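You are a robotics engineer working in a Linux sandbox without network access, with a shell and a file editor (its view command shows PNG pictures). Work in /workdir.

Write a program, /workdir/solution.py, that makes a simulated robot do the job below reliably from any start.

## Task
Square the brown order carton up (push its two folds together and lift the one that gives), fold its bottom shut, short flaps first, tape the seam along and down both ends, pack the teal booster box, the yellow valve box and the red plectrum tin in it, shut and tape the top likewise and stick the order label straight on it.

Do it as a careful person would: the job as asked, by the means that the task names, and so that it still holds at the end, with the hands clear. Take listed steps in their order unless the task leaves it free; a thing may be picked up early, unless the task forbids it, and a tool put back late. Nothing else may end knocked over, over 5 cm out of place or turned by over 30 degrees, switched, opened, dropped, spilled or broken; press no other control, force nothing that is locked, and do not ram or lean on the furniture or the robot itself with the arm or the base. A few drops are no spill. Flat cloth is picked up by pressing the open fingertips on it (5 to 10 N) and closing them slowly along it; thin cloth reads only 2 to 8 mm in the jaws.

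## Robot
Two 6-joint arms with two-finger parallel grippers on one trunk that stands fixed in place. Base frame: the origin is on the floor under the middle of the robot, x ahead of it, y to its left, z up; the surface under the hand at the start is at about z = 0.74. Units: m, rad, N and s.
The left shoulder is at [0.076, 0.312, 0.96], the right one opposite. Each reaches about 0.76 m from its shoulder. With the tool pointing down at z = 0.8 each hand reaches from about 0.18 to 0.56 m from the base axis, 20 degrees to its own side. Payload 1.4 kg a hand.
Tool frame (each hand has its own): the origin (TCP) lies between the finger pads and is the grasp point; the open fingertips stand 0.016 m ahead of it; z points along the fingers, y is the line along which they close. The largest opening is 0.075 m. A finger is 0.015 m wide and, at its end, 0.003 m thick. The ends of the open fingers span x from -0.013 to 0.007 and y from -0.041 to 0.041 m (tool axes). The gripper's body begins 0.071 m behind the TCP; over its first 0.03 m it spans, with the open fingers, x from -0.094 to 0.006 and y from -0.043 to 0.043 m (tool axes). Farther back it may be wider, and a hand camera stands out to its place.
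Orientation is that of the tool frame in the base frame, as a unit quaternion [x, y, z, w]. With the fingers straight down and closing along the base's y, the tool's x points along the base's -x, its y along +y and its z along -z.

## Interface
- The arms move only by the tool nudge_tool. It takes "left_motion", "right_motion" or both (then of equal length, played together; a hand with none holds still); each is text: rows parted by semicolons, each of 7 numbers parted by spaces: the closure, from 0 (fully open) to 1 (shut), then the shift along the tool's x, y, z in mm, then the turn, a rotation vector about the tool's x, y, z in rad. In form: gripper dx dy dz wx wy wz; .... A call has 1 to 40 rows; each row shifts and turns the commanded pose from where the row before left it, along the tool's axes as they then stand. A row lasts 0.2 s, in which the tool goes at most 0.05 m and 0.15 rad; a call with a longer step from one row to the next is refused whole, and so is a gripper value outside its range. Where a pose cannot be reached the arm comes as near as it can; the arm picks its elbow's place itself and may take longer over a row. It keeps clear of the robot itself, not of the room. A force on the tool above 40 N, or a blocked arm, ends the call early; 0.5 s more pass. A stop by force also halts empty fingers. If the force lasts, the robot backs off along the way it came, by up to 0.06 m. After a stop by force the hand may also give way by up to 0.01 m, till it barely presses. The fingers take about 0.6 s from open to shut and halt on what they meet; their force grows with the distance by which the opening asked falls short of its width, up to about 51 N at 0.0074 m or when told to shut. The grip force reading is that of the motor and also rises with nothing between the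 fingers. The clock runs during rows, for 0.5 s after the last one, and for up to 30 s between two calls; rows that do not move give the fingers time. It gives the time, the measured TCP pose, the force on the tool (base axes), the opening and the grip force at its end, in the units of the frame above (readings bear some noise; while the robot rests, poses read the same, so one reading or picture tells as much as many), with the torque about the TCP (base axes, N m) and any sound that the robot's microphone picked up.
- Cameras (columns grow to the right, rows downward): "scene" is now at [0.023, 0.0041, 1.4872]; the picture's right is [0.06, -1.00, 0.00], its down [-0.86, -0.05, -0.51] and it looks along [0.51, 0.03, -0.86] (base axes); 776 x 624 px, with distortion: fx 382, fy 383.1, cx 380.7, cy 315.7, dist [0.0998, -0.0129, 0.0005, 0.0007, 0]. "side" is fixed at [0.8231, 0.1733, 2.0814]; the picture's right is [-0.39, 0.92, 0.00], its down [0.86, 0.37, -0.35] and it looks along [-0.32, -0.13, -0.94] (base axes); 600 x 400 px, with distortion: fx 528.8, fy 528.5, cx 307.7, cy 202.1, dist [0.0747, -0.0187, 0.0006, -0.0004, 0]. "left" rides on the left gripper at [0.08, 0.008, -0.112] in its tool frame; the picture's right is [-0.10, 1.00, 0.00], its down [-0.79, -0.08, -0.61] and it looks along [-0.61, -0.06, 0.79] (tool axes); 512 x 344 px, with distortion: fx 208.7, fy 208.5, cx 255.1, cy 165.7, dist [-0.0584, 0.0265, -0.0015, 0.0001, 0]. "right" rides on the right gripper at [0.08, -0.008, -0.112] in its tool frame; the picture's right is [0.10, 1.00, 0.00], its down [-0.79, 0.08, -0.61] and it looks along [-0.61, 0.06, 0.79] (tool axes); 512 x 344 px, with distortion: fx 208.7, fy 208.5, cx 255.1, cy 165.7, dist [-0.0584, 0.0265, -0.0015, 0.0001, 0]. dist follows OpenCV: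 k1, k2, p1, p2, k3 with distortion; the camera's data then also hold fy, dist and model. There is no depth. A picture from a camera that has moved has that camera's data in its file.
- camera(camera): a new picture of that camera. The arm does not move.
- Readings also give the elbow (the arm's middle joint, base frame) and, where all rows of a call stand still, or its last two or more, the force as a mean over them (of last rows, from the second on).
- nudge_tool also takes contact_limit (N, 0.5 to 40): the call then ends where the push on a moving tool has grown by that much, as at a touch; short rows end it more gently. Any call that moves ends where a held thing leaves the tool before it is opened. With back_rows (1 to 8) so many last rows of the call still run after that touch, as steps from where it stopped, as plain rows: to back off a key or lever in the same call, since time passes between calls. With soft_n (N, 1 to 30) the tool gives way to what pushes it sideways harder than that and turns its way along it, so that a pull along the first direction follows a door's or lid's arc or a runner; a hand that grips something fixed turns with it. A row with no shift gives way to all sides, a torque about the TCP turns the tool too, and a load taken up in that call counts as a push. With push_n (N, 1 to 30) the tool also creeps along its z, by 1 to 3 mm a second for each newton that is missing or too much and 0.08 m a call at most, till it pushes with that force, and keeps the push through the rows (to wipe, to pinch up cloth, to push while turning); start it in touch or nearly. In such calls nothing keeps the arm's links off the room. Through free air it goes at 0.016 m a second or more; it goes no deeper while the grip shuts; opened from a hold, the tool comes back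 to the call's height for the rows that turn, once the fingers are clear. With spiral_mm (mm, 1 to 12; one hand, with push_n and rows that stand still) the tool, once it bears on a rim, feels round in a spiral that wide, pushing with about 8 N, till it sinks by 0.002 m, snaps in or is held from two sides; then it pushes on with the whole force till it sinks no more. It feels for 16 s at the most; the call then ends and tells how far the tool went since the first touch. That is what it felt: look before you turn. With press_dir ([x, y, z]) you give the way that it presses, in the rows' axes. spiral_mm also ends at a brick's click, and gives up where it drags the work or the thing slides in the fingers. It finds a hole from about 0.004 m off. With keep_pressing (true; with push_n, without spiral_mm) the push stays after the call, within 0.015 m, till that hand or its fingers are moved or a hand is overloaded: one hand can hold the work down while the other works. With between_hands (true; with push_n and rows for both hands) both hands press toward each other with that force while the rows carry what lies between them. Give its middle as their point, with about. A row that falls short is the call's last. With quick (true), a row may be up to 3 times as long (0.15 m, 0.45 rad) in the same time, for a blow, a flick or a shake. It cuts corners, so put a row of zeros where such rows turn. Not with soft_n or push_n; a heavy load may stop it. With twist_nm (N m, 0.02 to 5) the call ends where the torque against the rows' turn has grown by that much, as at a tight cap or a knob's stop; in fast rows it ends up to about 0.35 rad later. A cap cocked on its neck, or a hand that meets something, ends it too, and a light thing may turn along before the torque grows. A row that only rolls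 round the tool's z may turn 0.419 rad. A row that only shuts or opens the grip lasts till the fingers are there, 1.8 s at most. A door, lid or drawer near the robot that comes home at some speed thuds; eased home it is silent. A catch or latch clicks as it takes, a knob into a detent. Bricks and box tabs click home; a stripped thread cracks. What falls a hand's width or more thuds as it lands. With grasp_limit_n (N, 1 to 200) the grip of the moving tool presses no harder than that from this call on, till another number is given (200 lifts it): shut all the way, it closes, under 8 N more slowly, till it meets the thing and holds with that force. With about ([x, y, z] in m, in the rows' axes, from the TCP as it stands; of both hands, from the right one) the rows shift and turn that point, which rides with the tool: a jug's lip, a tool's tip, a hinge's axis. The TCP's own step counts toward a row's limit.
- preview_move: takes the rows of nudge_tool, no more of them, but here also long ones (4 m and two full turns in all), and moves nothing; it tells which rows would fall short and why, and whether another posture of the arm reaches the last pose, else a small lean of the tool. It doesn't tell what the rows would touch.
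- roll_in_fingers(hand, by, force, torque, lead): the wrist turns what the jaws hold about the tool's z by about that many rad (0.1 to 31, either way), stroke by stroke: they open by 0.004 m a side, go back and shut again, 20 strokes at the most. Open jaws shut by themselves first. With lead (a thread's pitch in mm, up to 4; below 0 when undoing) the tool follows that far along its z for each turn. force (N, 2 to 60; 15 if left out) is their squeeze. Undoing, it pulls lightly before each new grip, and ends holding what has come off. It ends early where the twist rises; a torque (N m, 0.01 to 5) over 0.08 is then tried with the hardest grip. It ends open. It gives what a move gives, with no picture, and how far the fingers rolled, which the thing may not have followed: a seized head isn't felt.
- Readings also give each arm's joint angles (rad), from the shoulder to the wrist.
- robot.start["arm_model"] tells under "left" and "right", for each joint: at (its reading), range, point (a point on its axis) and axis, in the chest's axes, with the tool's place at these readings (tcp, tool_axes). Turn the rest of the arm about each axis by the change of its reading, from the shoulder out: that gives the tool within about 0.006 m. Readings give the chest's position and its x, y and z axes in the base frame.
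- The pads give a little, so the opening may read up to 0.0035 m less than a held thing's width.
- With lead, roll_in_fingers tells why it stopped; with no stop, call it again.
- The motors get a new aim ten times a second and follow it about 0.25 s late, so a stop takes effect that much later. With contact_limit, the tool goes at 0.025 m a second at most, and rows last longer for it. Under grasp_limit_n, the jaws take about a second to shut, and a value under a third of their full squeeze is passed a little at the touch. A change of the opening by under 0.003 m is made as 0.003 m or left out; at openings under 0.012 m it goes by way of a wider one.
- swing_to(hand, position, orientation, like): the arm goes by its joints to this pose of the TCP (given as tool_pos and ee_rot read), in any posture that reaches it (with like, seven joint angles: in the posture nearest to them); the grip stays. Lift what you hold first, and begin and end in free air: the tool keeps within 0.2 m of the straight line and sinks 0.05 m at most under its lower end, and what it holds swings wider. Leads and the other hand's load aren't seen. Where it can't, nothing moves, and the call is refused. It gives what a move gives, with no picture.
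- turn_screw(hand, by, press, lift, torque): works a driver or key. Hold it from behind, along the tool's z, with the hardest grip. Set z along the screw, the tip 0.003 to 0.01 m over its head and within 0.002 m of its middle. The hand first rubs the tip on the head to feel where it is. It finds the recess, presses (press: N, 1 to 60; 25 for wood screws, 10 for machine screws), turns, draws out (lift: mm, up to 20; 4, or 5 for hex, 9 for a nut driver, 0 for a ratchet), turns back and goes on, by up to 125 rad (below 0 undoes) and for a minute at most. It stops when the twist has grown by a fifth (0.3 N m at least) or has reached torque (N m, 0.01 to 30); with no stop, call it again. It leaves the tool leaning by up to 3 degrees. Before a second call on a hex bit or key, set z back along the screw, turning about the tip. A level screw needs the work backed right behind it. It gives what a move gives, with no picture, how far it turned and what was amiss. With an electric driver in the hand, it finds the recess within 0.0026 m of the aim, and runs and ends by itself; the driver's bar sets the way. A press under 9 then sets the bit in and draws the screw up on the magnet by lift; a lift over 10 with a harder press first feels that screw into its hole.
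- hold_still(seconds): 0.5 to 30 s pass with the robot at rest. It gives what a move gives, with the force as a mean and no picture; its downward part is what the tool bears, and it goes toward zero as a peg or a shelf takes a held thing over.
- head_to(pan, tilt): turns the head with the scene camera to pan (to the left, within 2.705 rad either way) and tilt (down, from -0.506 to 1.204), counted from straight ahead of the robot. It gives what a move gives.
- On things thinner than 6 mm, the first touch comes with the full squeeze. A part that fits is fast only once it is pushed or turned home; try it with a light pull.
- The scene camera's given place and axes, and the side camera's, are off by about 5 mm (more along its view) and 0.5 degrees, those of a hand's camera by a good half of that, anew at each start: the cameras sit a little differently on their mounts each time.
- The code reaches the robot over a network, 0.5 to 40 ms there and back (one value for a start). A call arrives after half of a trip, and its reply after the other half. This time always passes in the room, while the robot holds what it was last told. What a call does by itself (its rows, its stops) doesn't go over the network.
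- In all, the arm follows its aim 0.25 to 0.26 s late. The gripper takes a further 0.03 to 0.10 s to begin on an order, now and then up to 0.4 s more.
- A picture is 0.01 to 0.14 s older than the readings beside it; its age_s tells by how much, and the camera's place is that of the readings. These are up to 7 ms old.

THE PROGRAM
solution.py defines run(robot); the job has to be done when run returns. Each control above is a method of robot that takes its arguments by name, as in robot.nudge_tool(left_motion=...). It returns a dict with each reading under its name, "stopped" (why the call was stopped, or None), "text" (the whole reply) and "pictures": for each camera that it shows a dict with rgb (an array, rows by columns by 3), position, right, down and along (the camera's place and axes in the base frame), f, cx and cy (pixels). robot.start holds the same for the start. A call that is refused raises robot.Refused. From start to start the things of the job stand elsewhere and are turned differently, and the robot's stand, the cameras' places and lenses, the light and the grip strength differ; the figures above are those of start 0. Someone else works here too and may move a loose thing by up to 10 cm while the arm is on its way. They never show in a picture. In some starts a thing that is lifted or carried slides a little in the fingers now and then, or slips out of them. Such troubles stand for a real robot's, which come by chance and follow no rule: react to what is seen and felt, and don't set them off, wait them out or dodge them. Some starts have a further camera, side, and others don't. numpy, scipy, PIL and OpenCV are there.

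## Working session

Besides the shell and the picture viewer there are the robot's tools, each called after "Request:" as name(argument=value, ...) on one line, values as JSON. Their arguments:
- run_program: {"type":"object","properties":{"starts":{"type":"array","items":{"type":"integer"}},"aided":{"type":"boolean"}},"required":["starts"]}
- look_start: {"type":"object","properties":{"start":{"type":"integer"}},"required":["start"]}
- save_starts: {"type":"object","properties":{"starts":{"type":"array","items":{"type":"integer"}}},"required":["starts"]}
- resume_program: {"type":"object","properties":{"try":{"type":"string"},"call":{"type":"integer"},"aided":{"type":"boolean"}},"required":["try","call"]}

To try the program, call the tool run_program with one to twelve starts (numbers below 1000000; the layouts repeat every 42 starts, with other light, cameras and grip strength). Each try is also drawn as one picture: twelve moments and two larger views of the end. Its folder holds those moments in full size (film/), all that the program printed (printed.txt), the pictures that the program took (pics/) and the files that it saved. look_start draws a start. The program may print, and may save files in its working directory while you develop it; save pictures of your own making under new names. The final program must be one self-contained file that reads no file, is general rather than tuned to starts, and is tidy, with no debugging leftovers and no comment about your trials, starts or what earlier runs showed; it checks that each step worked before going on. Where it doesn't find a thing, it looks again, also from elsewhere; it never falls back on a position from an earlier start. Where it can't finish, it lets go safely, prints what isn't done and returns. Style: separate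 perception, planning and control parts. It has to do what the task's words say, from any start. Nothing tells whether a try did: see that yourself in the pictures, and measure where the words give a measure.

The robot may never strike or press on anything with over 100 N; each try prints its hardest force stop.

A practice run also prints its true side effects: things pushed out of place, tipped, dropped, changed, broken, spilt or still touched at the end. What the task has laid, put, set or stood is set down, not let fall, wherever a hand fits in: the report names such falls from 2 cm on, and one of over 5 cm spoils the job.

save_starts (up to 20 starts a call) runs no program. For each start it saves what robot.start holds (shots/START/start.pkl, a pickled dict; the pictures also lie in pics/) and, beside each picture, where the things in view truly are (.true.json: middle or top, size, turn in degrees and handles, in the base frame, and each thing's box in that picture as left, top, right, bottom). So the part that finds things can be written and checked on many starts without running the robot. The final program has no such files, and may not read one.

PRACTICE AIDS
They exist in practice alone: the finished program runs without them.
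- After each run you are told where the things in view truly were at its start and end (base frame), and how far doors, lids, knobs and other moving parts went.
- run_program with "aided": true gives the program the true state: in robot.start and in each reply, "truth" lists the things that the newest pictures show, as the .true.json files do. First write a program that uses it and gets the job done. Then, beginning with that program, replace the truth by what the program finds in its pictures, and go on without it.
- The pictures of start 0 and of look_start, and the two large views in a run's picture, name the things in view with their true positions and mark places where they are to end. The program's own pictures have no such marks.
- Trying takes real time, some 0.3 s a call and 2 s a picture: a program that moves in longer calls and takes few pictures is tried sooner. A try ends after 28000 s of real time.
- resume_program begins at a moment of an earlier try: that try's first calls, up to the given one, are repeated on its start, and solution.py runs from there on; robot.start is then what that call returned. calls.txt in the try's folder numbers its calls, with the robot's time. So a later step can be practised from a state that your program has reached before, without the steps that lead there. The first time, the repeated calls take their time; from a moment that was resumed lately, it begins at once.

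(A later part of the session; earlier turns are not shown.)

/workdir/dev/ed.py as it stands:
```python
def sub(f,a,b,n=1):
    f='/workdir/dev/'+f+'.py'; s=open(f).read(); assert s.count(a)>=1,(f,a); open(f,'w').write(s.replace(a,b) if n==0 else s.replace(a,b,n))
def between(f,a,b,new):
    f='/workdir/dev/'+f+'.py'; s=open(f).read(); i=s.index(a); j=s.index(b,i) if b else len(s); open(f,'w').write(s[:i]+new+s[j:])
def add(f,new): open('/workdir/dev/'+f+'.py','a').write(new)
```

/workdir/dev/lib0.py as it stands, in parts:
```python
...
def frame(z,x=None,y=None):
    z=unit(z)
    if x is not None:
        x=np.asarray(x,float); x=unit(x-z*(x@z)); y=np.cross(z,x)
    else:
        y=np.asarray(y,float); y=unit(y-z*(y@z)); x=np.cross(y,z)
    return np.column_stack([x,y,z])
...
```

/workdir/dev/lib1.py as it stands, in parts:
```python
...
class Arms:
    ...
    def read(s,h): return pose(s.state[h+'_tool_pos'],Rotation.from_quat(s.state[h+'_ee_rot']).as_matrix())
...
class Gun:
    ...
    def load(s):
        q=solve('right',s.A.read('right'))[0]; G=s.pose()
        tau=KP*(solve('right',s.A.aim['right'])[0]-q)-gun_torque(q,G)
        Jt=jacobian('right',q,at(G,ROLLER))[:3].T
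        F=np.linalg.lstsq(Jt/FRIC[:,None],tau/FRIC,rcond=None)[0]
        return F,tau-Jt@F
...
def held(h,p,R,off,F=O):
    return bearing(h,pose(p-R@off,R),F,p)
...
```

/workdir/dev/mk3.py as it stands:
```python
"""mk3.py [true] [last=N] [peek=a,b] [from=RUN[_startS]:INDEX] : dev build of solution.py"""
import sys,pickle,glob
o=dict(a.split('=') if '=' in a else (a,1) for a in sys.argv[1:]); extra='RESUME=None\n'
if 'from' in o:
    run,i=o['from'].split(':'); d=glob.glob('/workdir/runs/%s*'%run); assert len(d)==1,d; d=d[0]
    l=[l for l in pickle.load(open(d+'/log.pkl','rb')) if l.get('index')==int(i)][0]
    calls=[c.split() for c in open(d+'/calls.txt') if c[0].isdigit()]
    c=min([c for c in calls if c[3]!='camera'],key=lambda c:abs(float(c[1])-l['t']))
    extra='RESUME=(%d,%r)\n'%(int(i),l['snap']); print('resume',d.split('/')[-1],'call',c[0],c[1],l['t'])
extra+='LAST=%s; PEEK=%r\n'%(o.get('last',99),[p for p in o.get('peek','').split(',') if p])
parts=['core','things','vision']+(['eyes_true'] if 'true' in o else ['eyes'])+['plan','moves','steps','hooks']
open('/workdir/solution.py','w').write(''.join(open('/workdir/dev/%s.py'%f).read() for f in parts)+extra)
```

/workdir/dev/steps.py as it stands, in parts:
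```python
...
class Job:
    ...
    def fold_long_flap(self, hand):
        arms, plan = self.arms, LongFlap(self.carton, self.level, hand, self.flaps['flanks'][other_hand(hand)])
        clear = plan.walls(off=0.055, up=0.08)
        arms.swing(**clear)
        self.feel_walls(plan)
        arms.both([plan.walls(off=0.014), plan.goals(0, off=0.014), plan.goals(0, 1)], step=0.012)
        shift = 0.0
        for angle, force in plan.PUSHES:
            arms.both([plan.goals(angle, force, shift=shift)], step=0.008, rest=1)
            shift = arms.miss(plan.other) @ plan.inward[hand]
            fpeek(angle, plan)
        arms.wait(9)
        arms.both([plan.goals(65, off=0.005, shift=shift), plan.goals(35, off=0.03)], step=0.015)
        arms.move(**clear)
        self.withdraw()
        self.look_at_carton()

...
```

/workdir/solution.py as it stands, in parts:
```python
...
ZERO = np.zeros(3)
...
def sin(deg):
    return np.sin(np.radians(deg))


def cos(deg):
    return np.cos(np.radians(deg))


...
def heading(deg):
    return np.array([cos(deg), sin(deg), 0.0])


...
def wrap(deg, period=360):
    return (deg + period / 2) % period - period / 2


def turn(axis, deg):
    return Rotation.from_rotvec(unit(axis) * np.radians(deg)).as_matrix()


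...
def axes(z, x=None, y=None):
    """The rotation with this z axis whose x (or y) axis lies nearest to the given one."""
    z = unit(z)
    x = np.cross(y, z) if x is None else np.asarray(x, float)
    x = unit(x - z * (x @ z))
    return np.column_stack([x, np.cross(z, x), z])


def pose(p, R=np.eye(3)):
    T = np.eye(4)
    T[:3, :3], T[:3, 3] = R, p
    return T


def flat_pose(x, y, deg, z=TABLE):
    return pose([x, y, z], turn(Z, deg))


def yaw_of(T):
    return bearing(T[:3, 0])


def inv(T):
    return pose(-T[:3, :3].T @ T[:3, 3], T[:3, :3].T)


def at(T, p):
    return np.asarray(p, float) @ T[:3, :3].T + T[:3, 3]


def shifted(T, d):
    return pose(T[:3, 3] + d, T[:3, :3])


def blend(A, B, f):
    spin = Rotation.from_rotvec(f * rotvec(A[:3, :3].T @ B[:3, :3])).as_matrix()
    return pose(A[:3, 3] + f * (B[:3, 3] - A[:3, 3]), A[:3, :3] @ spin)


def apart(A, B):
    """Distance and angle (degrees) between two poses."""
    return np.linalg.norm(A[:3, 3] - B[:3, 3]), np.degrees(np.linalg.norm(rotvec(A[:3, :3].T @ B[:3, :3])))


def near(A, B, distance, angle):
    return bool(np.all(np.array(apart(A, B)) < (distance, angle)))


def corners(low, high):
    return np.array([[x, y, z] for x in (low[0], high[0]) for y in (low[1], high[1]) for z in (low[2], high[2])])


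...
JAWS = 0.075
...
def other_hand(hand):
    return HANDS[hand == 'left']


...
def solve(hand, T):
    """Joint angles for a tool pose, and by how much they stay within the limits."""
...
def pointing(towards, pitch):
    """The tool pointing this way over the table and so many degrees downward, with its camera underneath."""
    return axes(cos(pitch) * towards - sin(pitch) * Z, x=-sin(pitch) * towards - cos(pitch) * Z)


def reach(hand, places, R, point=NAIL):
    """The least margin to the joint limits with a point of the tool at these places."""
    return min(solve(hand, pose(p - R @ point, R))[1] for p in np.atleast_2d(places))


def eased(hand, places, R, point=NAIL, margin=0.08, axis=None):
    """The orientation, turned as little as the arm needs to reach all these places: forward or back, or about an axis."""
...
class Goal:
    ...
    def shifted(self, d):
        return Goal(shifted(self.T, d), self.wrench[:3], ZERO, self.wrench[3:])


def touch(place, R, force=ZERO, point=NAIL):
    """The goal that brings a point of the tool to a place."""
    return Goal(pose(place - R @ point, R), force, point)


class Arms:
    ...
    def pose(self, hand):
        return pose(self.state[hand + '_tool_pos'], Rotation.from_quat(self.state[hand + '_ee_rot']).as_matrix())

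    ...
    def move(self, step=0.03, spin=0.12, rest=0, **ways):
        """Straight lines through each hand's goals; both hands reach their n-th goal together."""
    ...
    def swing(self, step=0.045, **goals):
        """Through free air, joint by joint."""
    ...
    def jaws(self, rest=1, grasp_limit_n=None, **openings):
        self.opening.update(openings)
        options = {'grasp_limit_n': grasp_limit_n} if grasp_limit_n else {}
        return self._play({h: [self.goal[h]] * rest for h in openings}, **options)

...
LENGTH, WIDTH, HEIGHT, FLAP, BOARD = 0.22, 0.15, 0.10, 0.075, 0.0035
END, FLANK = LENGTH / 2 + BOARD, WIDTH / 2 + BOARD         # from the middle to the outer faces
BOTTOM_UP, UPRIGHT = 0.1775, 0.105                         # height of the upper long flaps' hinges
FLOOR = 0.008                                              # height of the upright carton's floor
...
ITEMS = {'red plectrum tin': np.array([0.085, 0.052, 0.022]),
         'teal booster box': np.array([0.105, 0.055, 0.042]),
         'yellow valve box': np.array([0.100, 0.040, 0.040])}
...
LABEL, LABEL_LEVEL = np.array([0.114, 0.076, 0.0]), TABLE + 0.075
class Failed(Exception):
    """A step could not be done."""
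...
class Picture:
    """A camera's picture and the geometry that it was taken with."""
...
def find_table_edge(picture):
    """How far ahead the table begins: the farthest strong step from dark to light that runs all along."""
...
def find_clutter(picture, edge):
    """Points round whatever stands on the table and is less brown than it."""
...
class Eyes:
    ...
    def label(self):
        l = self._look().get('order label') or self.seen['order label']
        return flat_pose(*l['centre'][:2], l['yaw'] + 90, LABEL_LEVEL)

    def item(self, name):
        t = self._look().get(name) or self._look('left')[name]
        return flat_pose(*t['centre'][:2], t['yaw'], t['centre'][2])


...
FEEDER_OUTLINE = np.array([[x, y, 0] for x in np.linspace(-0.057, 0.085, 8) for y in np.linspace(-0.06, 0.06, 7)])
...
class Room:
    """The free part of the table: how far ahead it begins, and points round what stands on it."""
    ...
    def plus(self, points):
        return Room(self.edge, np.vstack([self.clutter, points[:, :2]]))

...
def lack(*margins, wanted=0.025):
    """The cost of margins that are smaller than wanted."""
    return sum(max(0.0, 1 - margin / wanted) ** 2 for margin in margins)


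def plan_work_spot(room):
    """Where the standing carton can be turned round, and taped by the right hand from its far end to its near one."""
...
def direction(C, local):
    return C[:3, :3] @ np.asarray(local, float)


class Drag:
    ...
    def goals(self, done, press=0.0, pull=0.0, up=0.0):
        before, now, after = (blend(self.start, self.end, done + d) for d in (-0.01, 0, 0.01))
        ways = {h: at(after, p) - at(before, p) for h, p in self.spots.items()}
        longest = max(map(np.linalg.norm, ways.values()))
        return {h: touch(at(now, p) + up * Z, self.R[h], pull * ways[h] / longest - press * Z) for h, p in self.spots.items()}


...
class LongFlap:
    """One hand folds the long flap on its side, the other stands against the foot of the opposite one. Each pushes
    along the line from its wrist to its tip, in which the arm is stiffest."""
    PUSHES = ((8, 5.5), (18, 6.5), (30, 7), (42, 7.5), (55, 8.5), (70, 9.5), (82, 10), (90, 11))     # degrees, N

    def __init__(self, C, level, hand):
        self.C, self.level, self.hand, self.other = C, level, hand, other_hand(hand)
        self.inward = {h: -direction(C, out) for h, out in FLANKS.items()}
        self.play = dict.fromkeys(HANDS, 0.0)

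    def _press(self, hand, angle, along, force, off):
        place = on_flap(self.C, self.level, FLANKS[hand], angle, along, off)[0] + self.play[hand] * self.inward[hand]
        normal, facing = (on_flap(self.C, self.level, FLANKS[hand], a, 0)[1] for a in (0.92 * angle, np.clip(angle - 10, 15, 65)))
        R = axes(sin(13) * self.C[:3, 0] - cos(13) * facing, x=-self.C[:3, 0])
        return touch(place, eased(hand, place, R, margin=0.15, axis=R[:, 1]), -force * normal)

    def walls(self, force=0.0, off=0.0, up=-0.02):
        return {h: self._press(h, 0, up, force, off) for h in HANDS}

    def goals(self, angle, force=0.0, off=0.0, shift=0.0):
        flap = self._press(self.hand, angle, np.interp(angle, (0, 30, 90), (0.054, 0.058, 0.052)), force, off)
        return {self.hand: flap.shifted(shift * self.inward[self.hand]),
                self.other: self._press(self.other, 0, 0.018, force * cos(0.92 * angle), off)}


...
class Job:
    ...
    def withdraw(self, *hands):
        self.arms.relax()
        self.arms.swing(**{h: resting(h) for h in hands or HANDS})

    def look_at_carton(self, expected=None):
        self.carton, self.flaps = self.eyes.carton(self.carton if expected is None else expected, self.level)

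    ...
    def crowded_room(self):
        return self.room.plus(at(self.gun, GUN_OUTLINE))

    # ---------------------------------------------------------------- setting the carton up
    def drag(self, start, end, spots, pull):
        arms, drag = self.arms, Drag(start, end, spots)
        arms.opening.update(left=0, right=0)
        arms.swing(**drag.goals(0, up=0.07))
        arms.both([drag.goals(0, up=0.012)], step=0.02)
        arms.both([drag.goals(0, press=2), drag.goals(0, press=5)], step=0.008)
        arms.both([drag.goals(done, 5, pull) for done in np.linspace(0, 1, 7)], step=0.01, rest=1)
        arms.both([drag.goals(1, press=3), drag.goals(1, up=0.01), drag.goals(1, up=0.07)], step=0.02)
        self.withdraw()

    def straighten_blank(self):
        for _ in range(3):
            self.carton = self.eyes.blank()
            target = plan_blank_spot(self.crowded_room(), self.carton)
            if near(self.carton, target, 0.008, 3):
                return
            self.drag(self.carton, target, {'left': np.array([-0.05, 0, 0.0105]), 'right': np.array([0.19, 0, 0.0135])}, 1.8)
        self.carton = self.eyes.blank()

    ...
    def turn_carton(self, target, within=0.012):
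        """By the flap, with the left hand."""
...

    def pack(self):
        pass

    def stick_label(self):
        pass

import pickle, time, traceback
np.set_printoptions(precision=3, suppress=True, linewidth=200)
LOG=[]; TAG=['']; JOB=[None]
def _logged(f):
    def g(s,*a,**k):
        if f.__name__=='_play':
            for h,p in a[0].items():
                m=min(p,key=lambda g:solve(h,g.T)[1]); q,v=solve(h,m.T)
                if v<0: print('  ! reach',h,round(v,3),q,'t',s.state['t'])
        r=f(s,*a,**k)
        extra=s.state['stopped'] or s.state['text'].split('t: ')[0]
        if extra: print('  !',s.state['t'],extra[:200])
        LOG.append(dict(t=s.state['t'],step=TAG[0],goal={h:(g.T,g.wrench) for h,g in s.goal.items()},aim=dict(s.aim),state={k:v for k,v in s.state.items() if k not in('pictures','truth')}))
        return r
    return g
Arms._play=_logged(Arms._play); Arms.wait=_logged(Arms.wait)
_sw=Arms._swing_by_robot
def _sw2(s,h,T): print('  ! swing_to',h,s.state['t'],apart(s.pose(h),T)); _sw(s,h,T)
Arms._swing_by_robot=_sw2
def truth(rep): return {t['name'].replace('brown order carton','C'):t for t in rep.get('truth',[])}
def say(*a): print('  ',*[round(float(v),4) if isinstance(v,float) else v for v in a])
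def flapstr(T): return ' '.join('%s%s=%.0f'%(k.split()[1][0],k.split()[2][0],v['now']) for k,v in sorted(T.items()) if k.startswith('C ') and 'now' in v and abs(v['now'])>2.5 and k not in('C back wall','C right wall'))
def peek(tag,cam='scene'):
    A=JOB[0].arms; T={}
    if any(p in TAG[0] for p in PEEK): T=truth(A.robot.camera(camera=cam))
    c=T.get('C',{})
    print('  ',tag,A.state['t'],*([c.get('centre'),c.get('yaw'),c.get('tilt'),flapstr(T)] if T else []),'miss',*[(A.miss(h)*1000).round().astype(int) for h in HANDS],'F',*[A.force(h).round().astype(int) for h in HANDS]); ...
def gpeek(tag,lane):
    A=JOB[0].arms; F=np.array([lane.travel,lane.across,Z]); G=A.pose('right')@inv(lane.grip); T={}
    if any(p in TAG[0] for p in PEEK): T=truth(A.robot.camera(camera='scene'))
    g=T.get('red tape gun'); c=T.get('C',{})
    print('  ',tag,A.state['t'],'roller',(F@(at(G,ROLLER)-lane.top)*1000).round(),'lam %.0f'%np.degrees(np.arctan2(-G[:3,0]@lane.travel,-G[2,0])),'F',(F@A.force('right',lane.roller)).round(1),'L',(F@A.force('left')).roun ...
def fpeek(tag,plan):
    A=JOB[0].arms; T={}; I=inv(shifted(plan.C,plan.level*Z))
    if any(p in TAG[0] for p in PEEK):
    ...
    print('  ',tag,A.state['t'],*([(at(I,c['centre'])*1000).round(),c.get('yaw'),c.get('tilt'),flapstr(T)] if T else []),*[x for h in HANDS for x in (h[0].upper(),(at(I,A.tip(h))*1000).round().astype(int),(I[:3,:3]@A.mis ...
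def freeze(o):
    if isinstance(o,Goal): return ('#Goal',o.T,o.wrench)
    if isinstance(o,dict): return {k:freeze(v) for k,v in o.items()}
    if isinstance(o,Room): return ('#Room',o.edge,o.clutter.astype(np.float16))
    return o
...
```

```bash
cd /workdir; python3 - <<'EOF'
exec(open('dev/ed.py').read())
sub('moves',"(42, 7.5), (55, 8.5), (70, 9.5), (82, 10), (90, 11))","(42, 7.5), (55, 8), (70, 8.5), (82, 9), (90, 11))")
add('moves','''

def tilted(along, tilt, lean):
    """The tool pointing down with its x along this line, its tip swung that way by tilt and to the left by lean."""
    return turn(along, lean) @ pointing(along, 90 - tilt)


class Packing:
    """The left hand takes an item across its width and sets it on the carton's floor. The hand is nearly as long as
    the carton, so an item that goes to an end is held off its middle."""
    PLACES = {'teal booster box': (0.0, 0.0, 1, 0),               # the grip along the item and along the carton, row, tilt
              'yellow valve box': (0.035, -0.005, -1, 0),
              'red plectrum tin': (-0.022, 0.048, -1, 25)}

    def __init__(self, name, item, C):
        self.C, self.size = C, ITEMS[name]
        off_middle, self.s, self.row, tilt = self.PLACES[name]
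        self.tilt = next((deg for deg in range(tilt, 45) if solve('left', self._tool(self.s, 1, 0.05, deg))[1] > 0.06), 45)
        height = self.size[2] / 2 + 0.016 - min(0.022, self.size[2] - 0.005)

        def pick(along, tilt, lean):
            return pose(item[:3, 3] + off_middle * along + height * Z, tilted(along, self.tilt + tilt, lean))

        def cost(option):
            margin = min(solve('left', shifted(pick(*option), up * Z))[1] for up in (0, 0.06))
            return abs(option[1]) + 1.5 * abs(option[2]) + 500 * max(0, 0.1 - margin)

        along, tilt, lean = min(itertools.product((item[:3, 0], -item[:3, 0]), range(-30, 31, 3), range(-21, 22, 3)), key=cost)
        self.pick = pick(along, tilt, lean)
        self.held = inv(pick(along, tilt, 0)) @ pose(item[:3, 3], axes(Z, x=along))

    def _tool(self, s, aside, z, tilt):
        lateral = aside * self.row * (WIDTH / 2 - self.size[1] / 2 - 0.016)
        return pose(at(self.C, (s, lateral, z)), tilted(self.C[:3, 0], tilt, 12 * aside * self.row))

    def _holding(self, s, aside, z):
        """With the item's lowest corner at this height."""
        for tilt in range(self.tilt, 60):
            T = self._tool(s, aside, z, tilt)
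            T = shifted(T, (T[2, 3] - at(T @ self.held, corners(-self.size / 2, self.size / 2))[:, 2].min()) * Z)
            if solve('left', T)[1] > 0.05:
                break
        return T

    def way_in(self):
        entry = np.clip(self.s, 0.005, 0.033)
        return [self._holding(*stage) for stage in ((entry, 0, UPRIGHT + FLAP + 0.025), (entry, 0, 0.14), (entry, 0.3, 0.09),
                                                    (self.s, 1, 0.06), (self.s, 1, FLOOR))]

    def raised(self, height):
        """Above the tray."""
        place = self.pick[:3, 3] * (1, 1, 0) + height * Z
        return pose(place, eased('left', place, self.pick[:3, :3], ZERO))


HAND_BALLS = np.array([[x, y, -0.085, 0.026] for x in (-0.07, -0.02) for y in (-0.022, 0.022)]       # middle, radius
                      + [[-0.028, 0, -0.04, 0.026], [-0.008, 0, -0.005, 0.012], [-0.044, 0, -0.125, 0.033],
                         [-0.044, 0, -0.166, 0.04], [0.08, 0, -0.112, 0.02], [0.035, 0, -0.125, 0.012]])


def gap_to_shut_carton(tool, C):
    local = at(inv(C) @ tool, HAND_BALLS[:, :3])
    beyond = np.maximum(np.abs(local - (0, 0, UPRIGHT / 2)) - (END, FLANK, UPRIGHT / 2 + BOARD), 0)
    return (np.linalg.norm(beyond, axis=1) - HAND_BALLS[:, 3]).min()


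class Labelling:
    """The right hand pinches the end of the label that stands out from its feeder, peels it upward and lays it on the
    carton far end first. The left hand presses it on."""
    BITE, FREE = 0.012, 0.1                                          # of the label in the jaws, and ahead of them
    PEEL = ((0.002, 0.015, 30), (0.008, 0.035, 40), (0.018, 0.06, 45), (0.03, 0.09, 45), (0.03, 0.13, 35))
    MIDDLE = np.array([0.0, -0.028, UPRIGHT + BOARD / 2])

    def __init__(self, label, C, roll, swivel):
        self.label, self.C, self.roll, self.swivel = label, C, roll, swivel

    def _grip(self, frame, place, pitch):
        R = turn(Y, pitch - 27) @ turn(Z, self.swivel) @ axes(cos(27) * X - sin(27) * Z, x=self.roll * Y)
        return touch(at(frame, place), frame[:3, :3] @ R).T

    def pinch(self, ahead=0.0, up=0.0, pitch=27):
        return self._grip(self.label, (self.BITE - LABEL[0] / 2 + ahead, 0, up), pitch)

    def way_to_pinch(self):
        T = self.pinch()
        return [shifted(T, up * Z - back * T[:3, 2]) for back, up in ((0.05, 0.07), (0.04, 0), (0, 0))]

    def lay(self, slope, up=0.0, back=0.0):
        far_end = self.MIDDLE + LABEL[0] / 2 * X
        return self._grip(self.C, far_end + self.FREE * (sin(slope) * Z - cos(slope) * X) + (-back, 0, up), 30)

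    def press(self, along, force=0.0, up=0.0, across=0.0):
        R = eased('left', at(self.C, self.MIDDLE + [[-0.05, 0, 0], [0.05, 0, 0.05]]), pointing(direction(self.C, heading(-70)), 38), axis=Z)
        return touch(at(self.C, self.MIDDLE + (along, across, up)), R, -force * Z)

    def cost(self):
        way = self.way_to_pinch()
        margin = min(solve('right', T)[1] for T in way + [self.pinch(*self.PEEL[3]), self.lay(42, 0.02), self.lay(4, back=0.04)])
        gap = min(gap_to_shut_carton(T, self.C) for T in way)
        return 3 * lack(margin, wanted=0.15) + 3 * lack(gap) + (self.swivel / 15) ** 2


def plan_labelling(room, label, C):
    """How to take the label, and where the carton has to stand to be out of that hand's way and within its reach."""
    def cost(spot):
        distance, angle = apart(C, spot)
        gaps = [room.gap(blend(C, spot, f), (-END, -FLANK), (END, FLANK)) for f in (0.5, 1)]
        front = at(spot, corners((-END, -FLANK, 0), (END, FLANK, 0)))[:, 0].min()
        return lack(*gaps, front + 0.04 - room.edge, wanted=0.02) + 0.3 * (distance > 0) + (distance / 0.12) ** 2 + (angle / 60) ** 2

    spots = [flat_pose(x, y, deg) for x in np.arange(0.34, 0.5, 0.02) for y in np.arange(-0.12, 0.13, 0.02) for deg in range(-40, 31, 10)]
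    best, least = None, np.inf
    for price, spot in sorted(((cost(spot), spot) for spot in [C] + spots), key=lambda pair: pair[0]):
        if price >= least:
            break
        for roll, swivel in itertools.product((1, -1), (0, -12, 12, -24, 24)):
            plan = Labelling(label, spot, roll, swivel)
            total = price + plan.cost() if price + (swivel / 15) ** 2 < least else np.inf
            if total < least:
                best, least = plan, total
    return best


def plan_packing_spot(room, C):
    """Near where the carton stands, but so that the left hand can reach straight down into it."""
    def cost(spot):
        margin = solve('left', pose(at(spot, (0, -0.04, 0.05)), tilted(spot[:3, 0], 3, -12)))[1]
        front = at(spot, corners((-END, -FLANK, 0), (END, FLANK, 0)))[:, 0].min()
        return (lack(room.gap(spot, (-END, -FLANK), (END, FLANK)), front + 0.04 - room.edge) + 2 * lack(margin, wanted=0.12)
                + (apart(C, spot)[0] / 0.12) ** 2 + (apart(C, spot)[1] / 40) ** 2)

    best = min((flat_pose(x, y, deg) for x in np.arange(0.35, 0.49, 0.01) for y in np.arange(-0.08, 0.1, 0.01)
                for deg in range(-50, -9, 10)), key=cost)
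    return C if cost(C) < cost(best) + 0.5 else best
''')
between('steps','    def pack(self):',None,'''    def pack(self):
        self.turn_carton(plan_packing_spot(self.crowded_room(), self.carton))
        for name in Packing.PLACES:
            self.pack_item(name)

    def pack_item(self, name):
        arms, plan = self.arms, Packing(name, self.eyes.item(name), self.carton)
        way = plan.way_in()
        arms.opening['left'] = min(JAWS, plan.size[1] + 0.025)
        arms.swing(left=plan.raised(plan.pick[2, 3] + 0.09))
        arms.move(left=[shifted(plan.pick, 0.05 * Z), plan.pick], step=0.02, rest=1)
        arms.jaws(left=0, rest=2)
        width = arms.width('left')
        say(name, 'width', width, 'tilt', plan.tilt)
        arms.load['left'] = (1.0, plan.held[:3, 3])
        arms.move(left=shifted(plan.pick, 0.06 * Z), step=0.015)
        arms.move(left=plan.raised(way[0][2, 3]))
        arms.swing(left=way[0])
        arms.move(left=way[1:3], step=0.02)
        arms.move(left=way[3:], step=0.01, rest=1)
        peek('down')
        arms.load['left'] = (0.0, ZERO)
        arms.jaws(left=width + 0.012, rest=2)
        arms.move(left=way[-2::-1], step=0.02)
        ipeek()
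        self.withdraw('left')
        self.look_at_carton()

    # ---------------------------------------------------------------- the label
    def stick_label(self):
        arms, plan = self.arms, plan_labelling(self.crowded_room(), self.eyes.label(), self.carton)
        say('plan', plan.C[:2, 3], yaw_of(plan.C), plan.roll, plan.swivel, plan.cost())
        for _ in range(2):
            if not near(self.carton, plan.C, 0.012, 4):
                top = UPRIGHT + BOARD / 2
                self.drag(self.carton, plan.C, {'left': np.array([-0.07, 0.05, top]), 'right': np.array([0.05, -0.05, top])}, 2.5, 7)
                self.look_at_carton(plan.C)
        plan.C, way = self.carton, plan.way_to_pinch()
        arms.opening.update(left=0, right=0.04)
        arms.swing(right=way[0])
        arms.move(right=way[1:], step=0.012, rest=1)
        arms.jaws(right=0, rest=2)
        peek('pinch'); say('width', arms.width('right'))
        arms.move(right=[plan.pinch(*stage) for stage in plan.PEEL], step=0.006)
        arms.swing(right=plan.lay(42, 0.04), step=0.02)
        ipeek('right')
        arms.move(right=[plan.lay(slope) for slope in (42, 30, 18, 8, 4)], step=0.006, rest=1)
        arms.swing(left=plan.press(0.01, up=0.05))
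        arms.move(left=[plan.press(0.01, up=0.01), plan.press(0.01, 6)], step=0.01, rest=1)
        arms.jaws(right=0.012, rest=2)
        arms.move(right=plan.lay(4, 0.012, 0.04), step=0.005)
        arms.move(right=plan.lay(4, 0.08, 0.06))
        self.withdraw('right')
        arms.move(left=[plan.press(along, 5) for along in (0.05, -0.055)], step=0.012, rest=1)
        arms.move(left=[plan.press(-0.055), plan.press(-0.055, up=0.07)])
        self.withdraw()
        ipeek('scene')
''')
sub('steps',"def drag(self, start, end, spots, pull):","def drag(self, start, end, spots, pull, press):")
sub('steps',"drag.goals(0, press=5)]","drag.goals(0, press)]")
sub('steps',"drag.goals(done, 5, pull)","drag.goals(done, press, pull)")
sub('steps',"0.0135])}, 1.8)","0.0135])}, 1.8, 5)")
sub('hooks','def freeze','''def ipeek(cam='left'):
    J=JOB[0]; T=truth(J.robot.camera(camera=cam))
    for k,t in T.items():
        if k.endswith(('box','tin','order label')):
            p=at(inv(J.carton),t['centre'])
            if abs(p[1])<.12: print('     ',k,(p*1000).round(),round(wrap(t['yaw']-yaw_of(J.carton),180)),t['tilt'],t['foot_top_z'])
if hasattr(Eyes,'known'):
    def expect(c,t):
        if not c:
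            print('  EXPECT',t)
            if 'flap' not in t: raise Failed(t)
def freeze''')
sub('steps',"self.flaps['flanks'][other_hand(hand)])","53 * (hand == 'left'))")
EOF
python3 dev/mk3.py true peek=turn; cat > tmp/p2.py <<'EOF'
exec(open('/workdir/solution.py').read())
import json,glob
def alltruth(s):
    T={}
    for f in glob.glob('/workdir/shots/%d/pics/*.true.json'%s): T.update({t['name']:t for t in list(json.load(open(f)).values())[-1]})
    return T
def rect(t):
    C=flat_pose(*t['centre'][:2],t['yaw']); a,b=t['size'][0]/2,t['size'][1]/2
    return at(C,np.array([[x,y,0] for x in np.linspace(-a,a,12) for y in np.linspace(-b,b,12)]))
for s in range(42):
    T=alltruth(s); st=pickle.load(open('/workdir/shots/%d/start.pkl'%s,'rb')); P=Picture(st['pictures']['scene'])
    e=find_table_edge(P); c=find_clutter(P,e); c=c[(c[:,0]>.55)&(c[:,1]>.05)]
    try:
        l=T['order label']; Lb=flat_pose(*l['centre'][:2],l['yaw']+90,LABEL_LEVEL)
        room=Room(e,np.vstack([c,np.zeros((0,2))])).plus(rect(T['order tray'])).plus(at(Lb,FEEDER_OUTLINE))
    except KeyError as x: continue
    t0=time.time(); Wk=plan_work_spot(room); p=plan_labelling(room,Lb,Wk); way=p.way_to_pinch()
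    Pk=plan_packing_spot(room,Wk@pose(-.025*X,turn(Z,8)))
    print(s,'W',Wk[:2,3],'%.0f'%yaw_of(Wk),'L',Lb[:2,3],'%.0f'%yaw_of(Lb),'->',p.C[:2,3],'%.0f'%yaw_of(p.C),p.roll,p.swivel,'m',*['%.2f'%solve('right',X_)[1] for X_ in (way[0],way[2],p.pinch(*p.PEEL[3]),p.lay(42,.02),p.lay(4,back=.04))],'gap %.3f'%min(gap_to_shut_carton(X_,p.C) for X_ in way),'| pack',Pk[:2,3],'%.0f'%yaw_of(Pk),'%.1fs'%(time.time()-t0))
EOF
python3 tmp/p2.py
```

```text
2 W [0.435 0.04 ] -30 L [ 0.622 -0.152] 2 -> [0.44 0.06] -20 -1 0 m 0.73 0.70 0.76 0.33 0.36 gap 0.025 | pack [0.413 0.053] -22 1.2s
3 W [0.4   0.025] -37 L [ 0.618 -0.114] -21 -> [0.38 0.1 ] 10 -1 12 m 0.79 0.85 0.56 0.88 0.76 gap 0.018 | pack [0.38 0.04] -29 5.4s
6 W [ 0.43 -0.02] -30 L [ 0.656 -0.179] -11 -> [0.44 0.06] -10 -1 0 m 0.87 0.83 0.48 0.56 0.51 gap 0.024 | pack [ 0.408 -0.007] -22 2.4s
7 W [ 0.43 -0.01] -30 L [ 0.625 -0.191] 18 -> [ 0.43 -0.01] -30 -1 0 m 0.45 0.45 0.44 0.41 0.34 gap 0.018 | pack [0.408 0.003] -22 0.9s
8 W [ 0.43 -0.01] -30 L [ 0.669 -0.15 ] 0 -> [0.44 0.06] -10 -1 0 m 0.73 0.70 0.48 0.56 0.51 gap 0.022 | pack [0.408 0.003] -22 2.9s
13 W [ 0.435 -0.02 ] -30 L [ 0.719 -0.2  ] 0 -> [0.42 0.  ] -30 -1 0 m 0.64 0.63 0.25 0.34 0.26 gap 0.028 | pack [ 0.413 -0.007] -22 1.5s
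14 W [ 0.44 -0.02] -30 L [ 0.727 -0.144] -4 -> [ 0.42 -0.04] 10 1 0 m 0.31 0.33 0.24 0.22 0.12 gap 0.022 | pack [ 0.418 -0.007] -22 2.4s
15 W [ 0.43 -0.02] -30 L [ 0.677 -0.126] -25 -> [0.38 0.06] -30 -1 12 m 0.80 0.69 0.14 0.45 0.33 gap 0.015 | pack [ 0.408 -0.007] -22 5.6s
16 W [ 0.445 -0.02 ] -30 L [ 0.749 -0.203] -4 -> [ 0.445 -0.02 ] -30 -1 12 m 0.54 0.54 0.12 0.54 0.49 gap 0.028 | pack [ 0.423 -0.007] -22 1.9s
17 W [0.42 0.  ] -30 L [ 0.598 -0.185] 25 -> [0.42 0.  ] -30 -1 0 m 0.36 0.38 0.34 0.34 0.26 gap 0.039 | pack [0.398 0.013] -22 1.4s
18 W [ 0.43 -0.05] -30 L [ 0.695 -0.178] -15 -> [0.38 0.  ] -30 -1 0 m 0.86 0.78 0.13 0.23 0.16 gap 0.022 | pack [ 0.408 -0.037] -22 2.5s
21 W [0.395 0.05 ] -40 L [ 0.603 -0.09 ] -19 -> [0.36 0.12] 10 -1 12 m 0.77 0.83 0.59 0.83 0.71 gap 0.020 | pack [0.376 0.066] -32 5.3s
22 W [ 0.43 -0.02] -30 L [ 0.61  -0.235] 8 -> [ 0.43 -0.02] -30 -1 0 m 0.53 0.53 0.54 0.47 0.39 gap 0.028 | pack [ 0.408 -0.007] -22 1.0s
23 W [ 0.43 -0.02] -30 L [ 0.658 -0.216] -2 -> [0.42 0.02] -20 -1 0 m 0.68 0.66 0.71 0.50 0.49 gap 0.028 | pack [ 0.408 -0.007] -22 1.4s
24 W [ 0.43  -0.045] -30 L [ 0.671 -0.228] -1 -> [0.42 0.  ] -20 -1 0 m 0.64 0.63 0.65 0.51 0.49 gap 0.021 | pack [ 0.408 -0.032] -22 1.6s
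25 W [ 0.43  -0.015] -30 L [ 0.62  -0.223] -14 -> [0.44 0.02] -10 -1 0 m 0.88 0.83 0.81 0.59 0.52 gap 0.025 | pack [ 0.408 -0.002] -22 1.8s
26 W [0.43  0.005] -30 L [ 0.61  -0.184] 12 -> [0.44 0.02] -30 -1 0 m 0.55 0.54 0.56 0.23 0.19 gap 0.031 | pack [0.408 0.018] -22 1.4s
27 W [ 0.43 -0.02] -30 L [ 0.693 -0.257] 10 -> [ 0.43 -0.02] -30 -1 0 m 0.46 0.46 0.45 0.47 0.39 gap 0.054 | pack [ 0.408 -0.007] -22 1.2s
28 W [ 0.43  -0.005] -30 L [ 0.631 -0.19 ] 11 -> [0.44 0.  ] -20 -1 0 m 0.54 0.54 0.55 0.52 0.49 gap 0.026 | pack [0.408 0.008] -22 1.4s
29 W [ 0.43 -0.02] -30 L [ 0.662 -0.213] 11 -> [0.42 0.  ] -30 -1 0 m 0.50 0.50 0.51 0.34 0.26 gap 0.031 | pack [ 0.408 -0.007] -22 1.4s
32 W [ 0.43 -0.02] -30 L [ 0.682 -0.157] 12 -> [0.38 0.  ] -30 -1 0 m 0.55 0.54 0.55 0.23 0.16 gap 0.023 | pack [ 0.408 -0.007] -22 1.8s
33 W [ 0.43 -0.02] -30 L [ 0.712 -0.219] -13 -> [ 0.4  -0.02] -30 -1 0 m 0.81 0.78 0.15 0.38 0.31 gap 0.027 | pack [ 0.408 -0.007] -22 1.2s
34 W [ 0.43 -0.02] -30 L [ 0.687 -0.137] 14 -> [0.38 0.  ] -30 -1 0 m 0.54 0.54 0.47 0.23 0.16 gap 0.020 | pack [ 0.408 -0.007] -22 2.0s
35 W [ 0.43 -0.03] -30 L [ 0.699 -0.146] 17 -> [0.4 0. ] -30 -1 0 m 0.49 0.49 0.43 0.28 0.21 gap 0.022 | pack [ 0.408 -0.017] -22 1.6s
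36 W [ 0.43 -0.02] -30 L [ 0.669 -0.2  ] 0 -> [0.42 0.02] -10 -1 0 m 0.67 0.65 0.62 0.56 0.51 gap 0.030 | pack [ 0.408 -0.007] -22 1.8s
37 W [0.425 0.005] -30 L [ 0.645 -0.162] -5 -> [0.44 0.06] -10 -1 0 m 0.80 0.77 0.61 0.56 0.51 gap 0.024 | pack [0.403 0.018] -22 2.4s
38 W [ 0.43 -0.02] -30 L [ 0.708 -0.127] 4 -> [0.38 0.  ] -30 -1 0 m 0.67 0.66 0.19 0.23 0.16 gap 0.022 | pack [ 0.408 -0.007] -22 2.0s
39 W [ 0.43 -0.02] -30 L [ 0.646 -0.166] -27 -> [0.34 0.02] -20 -1 0 m 0.61 0.66 0.14 0.42 0.34 gap 0.022 | pack [ 0.408 -0.007] -22 3.5s
41 W [ 0.485 -0.02 ] -30 L [ 0.762 -0.123] -15 -> [0.46 0.02] 0 1 12 m 0.30 0.32 -0.03 0.19 0.09 gap 0.023 | pack [0.47 0.04] -10 6.0s
```

```bash
cd /workdir; ls; ls dev runs | tail -60; wc -l dev/*.py
```

```text
dev
pics
runs
shots
solution.py
start0
tmp
008_start18
009_start8
010_start8
011_start8
012_start8
013_start8
014_start8
015_start8
016_start8
017_start8
018_start8
019_start8
020_start8
021_start8
022_start8
023_start8
024_start8
025_start8
026_start8
027_start8
028_start8
029_start8
030_start8
031_start8
032_start8
033_start8
034_start3
034_start5
034_start8
035_start8
036_start8
037_start8
038_start8
039_start8
040_start8
041_start8
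042_start8
043_start8
044_start8
045_start8
046_start8
047_start8
048_start8
049_start8
050_start8
051_start8
052_start8
053_start8
054_start8
055_start8
056_start8
057_start8
058_start8
059_start8
060_start8
061_start8
062_start8
063_start33
064_start33
065_start33
    52 dev/aid.py
   360 dev/core.py
   291 dev/core_v1.py
    32 dev/e1.py
    21 dev/e10.py
    14 dev/e11.py
    30 dev/e12.py
    42 dev/e13.py
    18 dev/e14.py
    29 dev/e15.py
    21 dev/e16.py
    34 dev/e17.py
    17 dev/e18.py
    22 dev/e19.py
    36 dev/e2.py
    30 dev/e20.py
    29 dev/e21.py
    19 dev/e22.py
    23 dev/e23.py
    16 dev/e24.py
    21 dev/e25.py
    10 dev/e26.py
    52 dev/e27.py
    25 dev/e28.py
    25 dev/e29.py
    14 dev/e3.py
    32 dev/e30.py
    29 dev/e31.py
    26 dev/e32.py
    17 dev/e33.py
    18 dev/e34.py
    30 dev/e35.py
    42 dev/e36.py
    10 dev/e37.py
    15 dev/e38.py
    22 dev/e39.py
    14 dev/e4.py
    11 dev/e5.py
    22 dev/e6.py
     3 dev/e7.py
    14 dev/e8.py
    18 dev/e9.py
     5 dev/ed.py
    50 dev/eyes_true.py
    16 dev/fric.py
    81 dev/hooks.py
    27 dev/kin.py
    10 dev/lg.py
    10 dev/lg2.py
    14 dev/lg3.py
    89 dev/lib0.py
   173 dev/lib1.py
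    22 dev/mk.py
    21 dev/mk2.py
    12 dev/mk3.py
    17 dev/mont.py
   320 dev/moves.py
    95 dev/plan.py
    46 dev/s1.py
    18 dev/s2.py
    15 dev/s3.py
    10 dev/s4.py
   329 dev/steps.py
    12 dev/stiff.py
    12 dev/stiff2.py
    29 dev/things.py
    51 dev/vision.py
  3090 total
```

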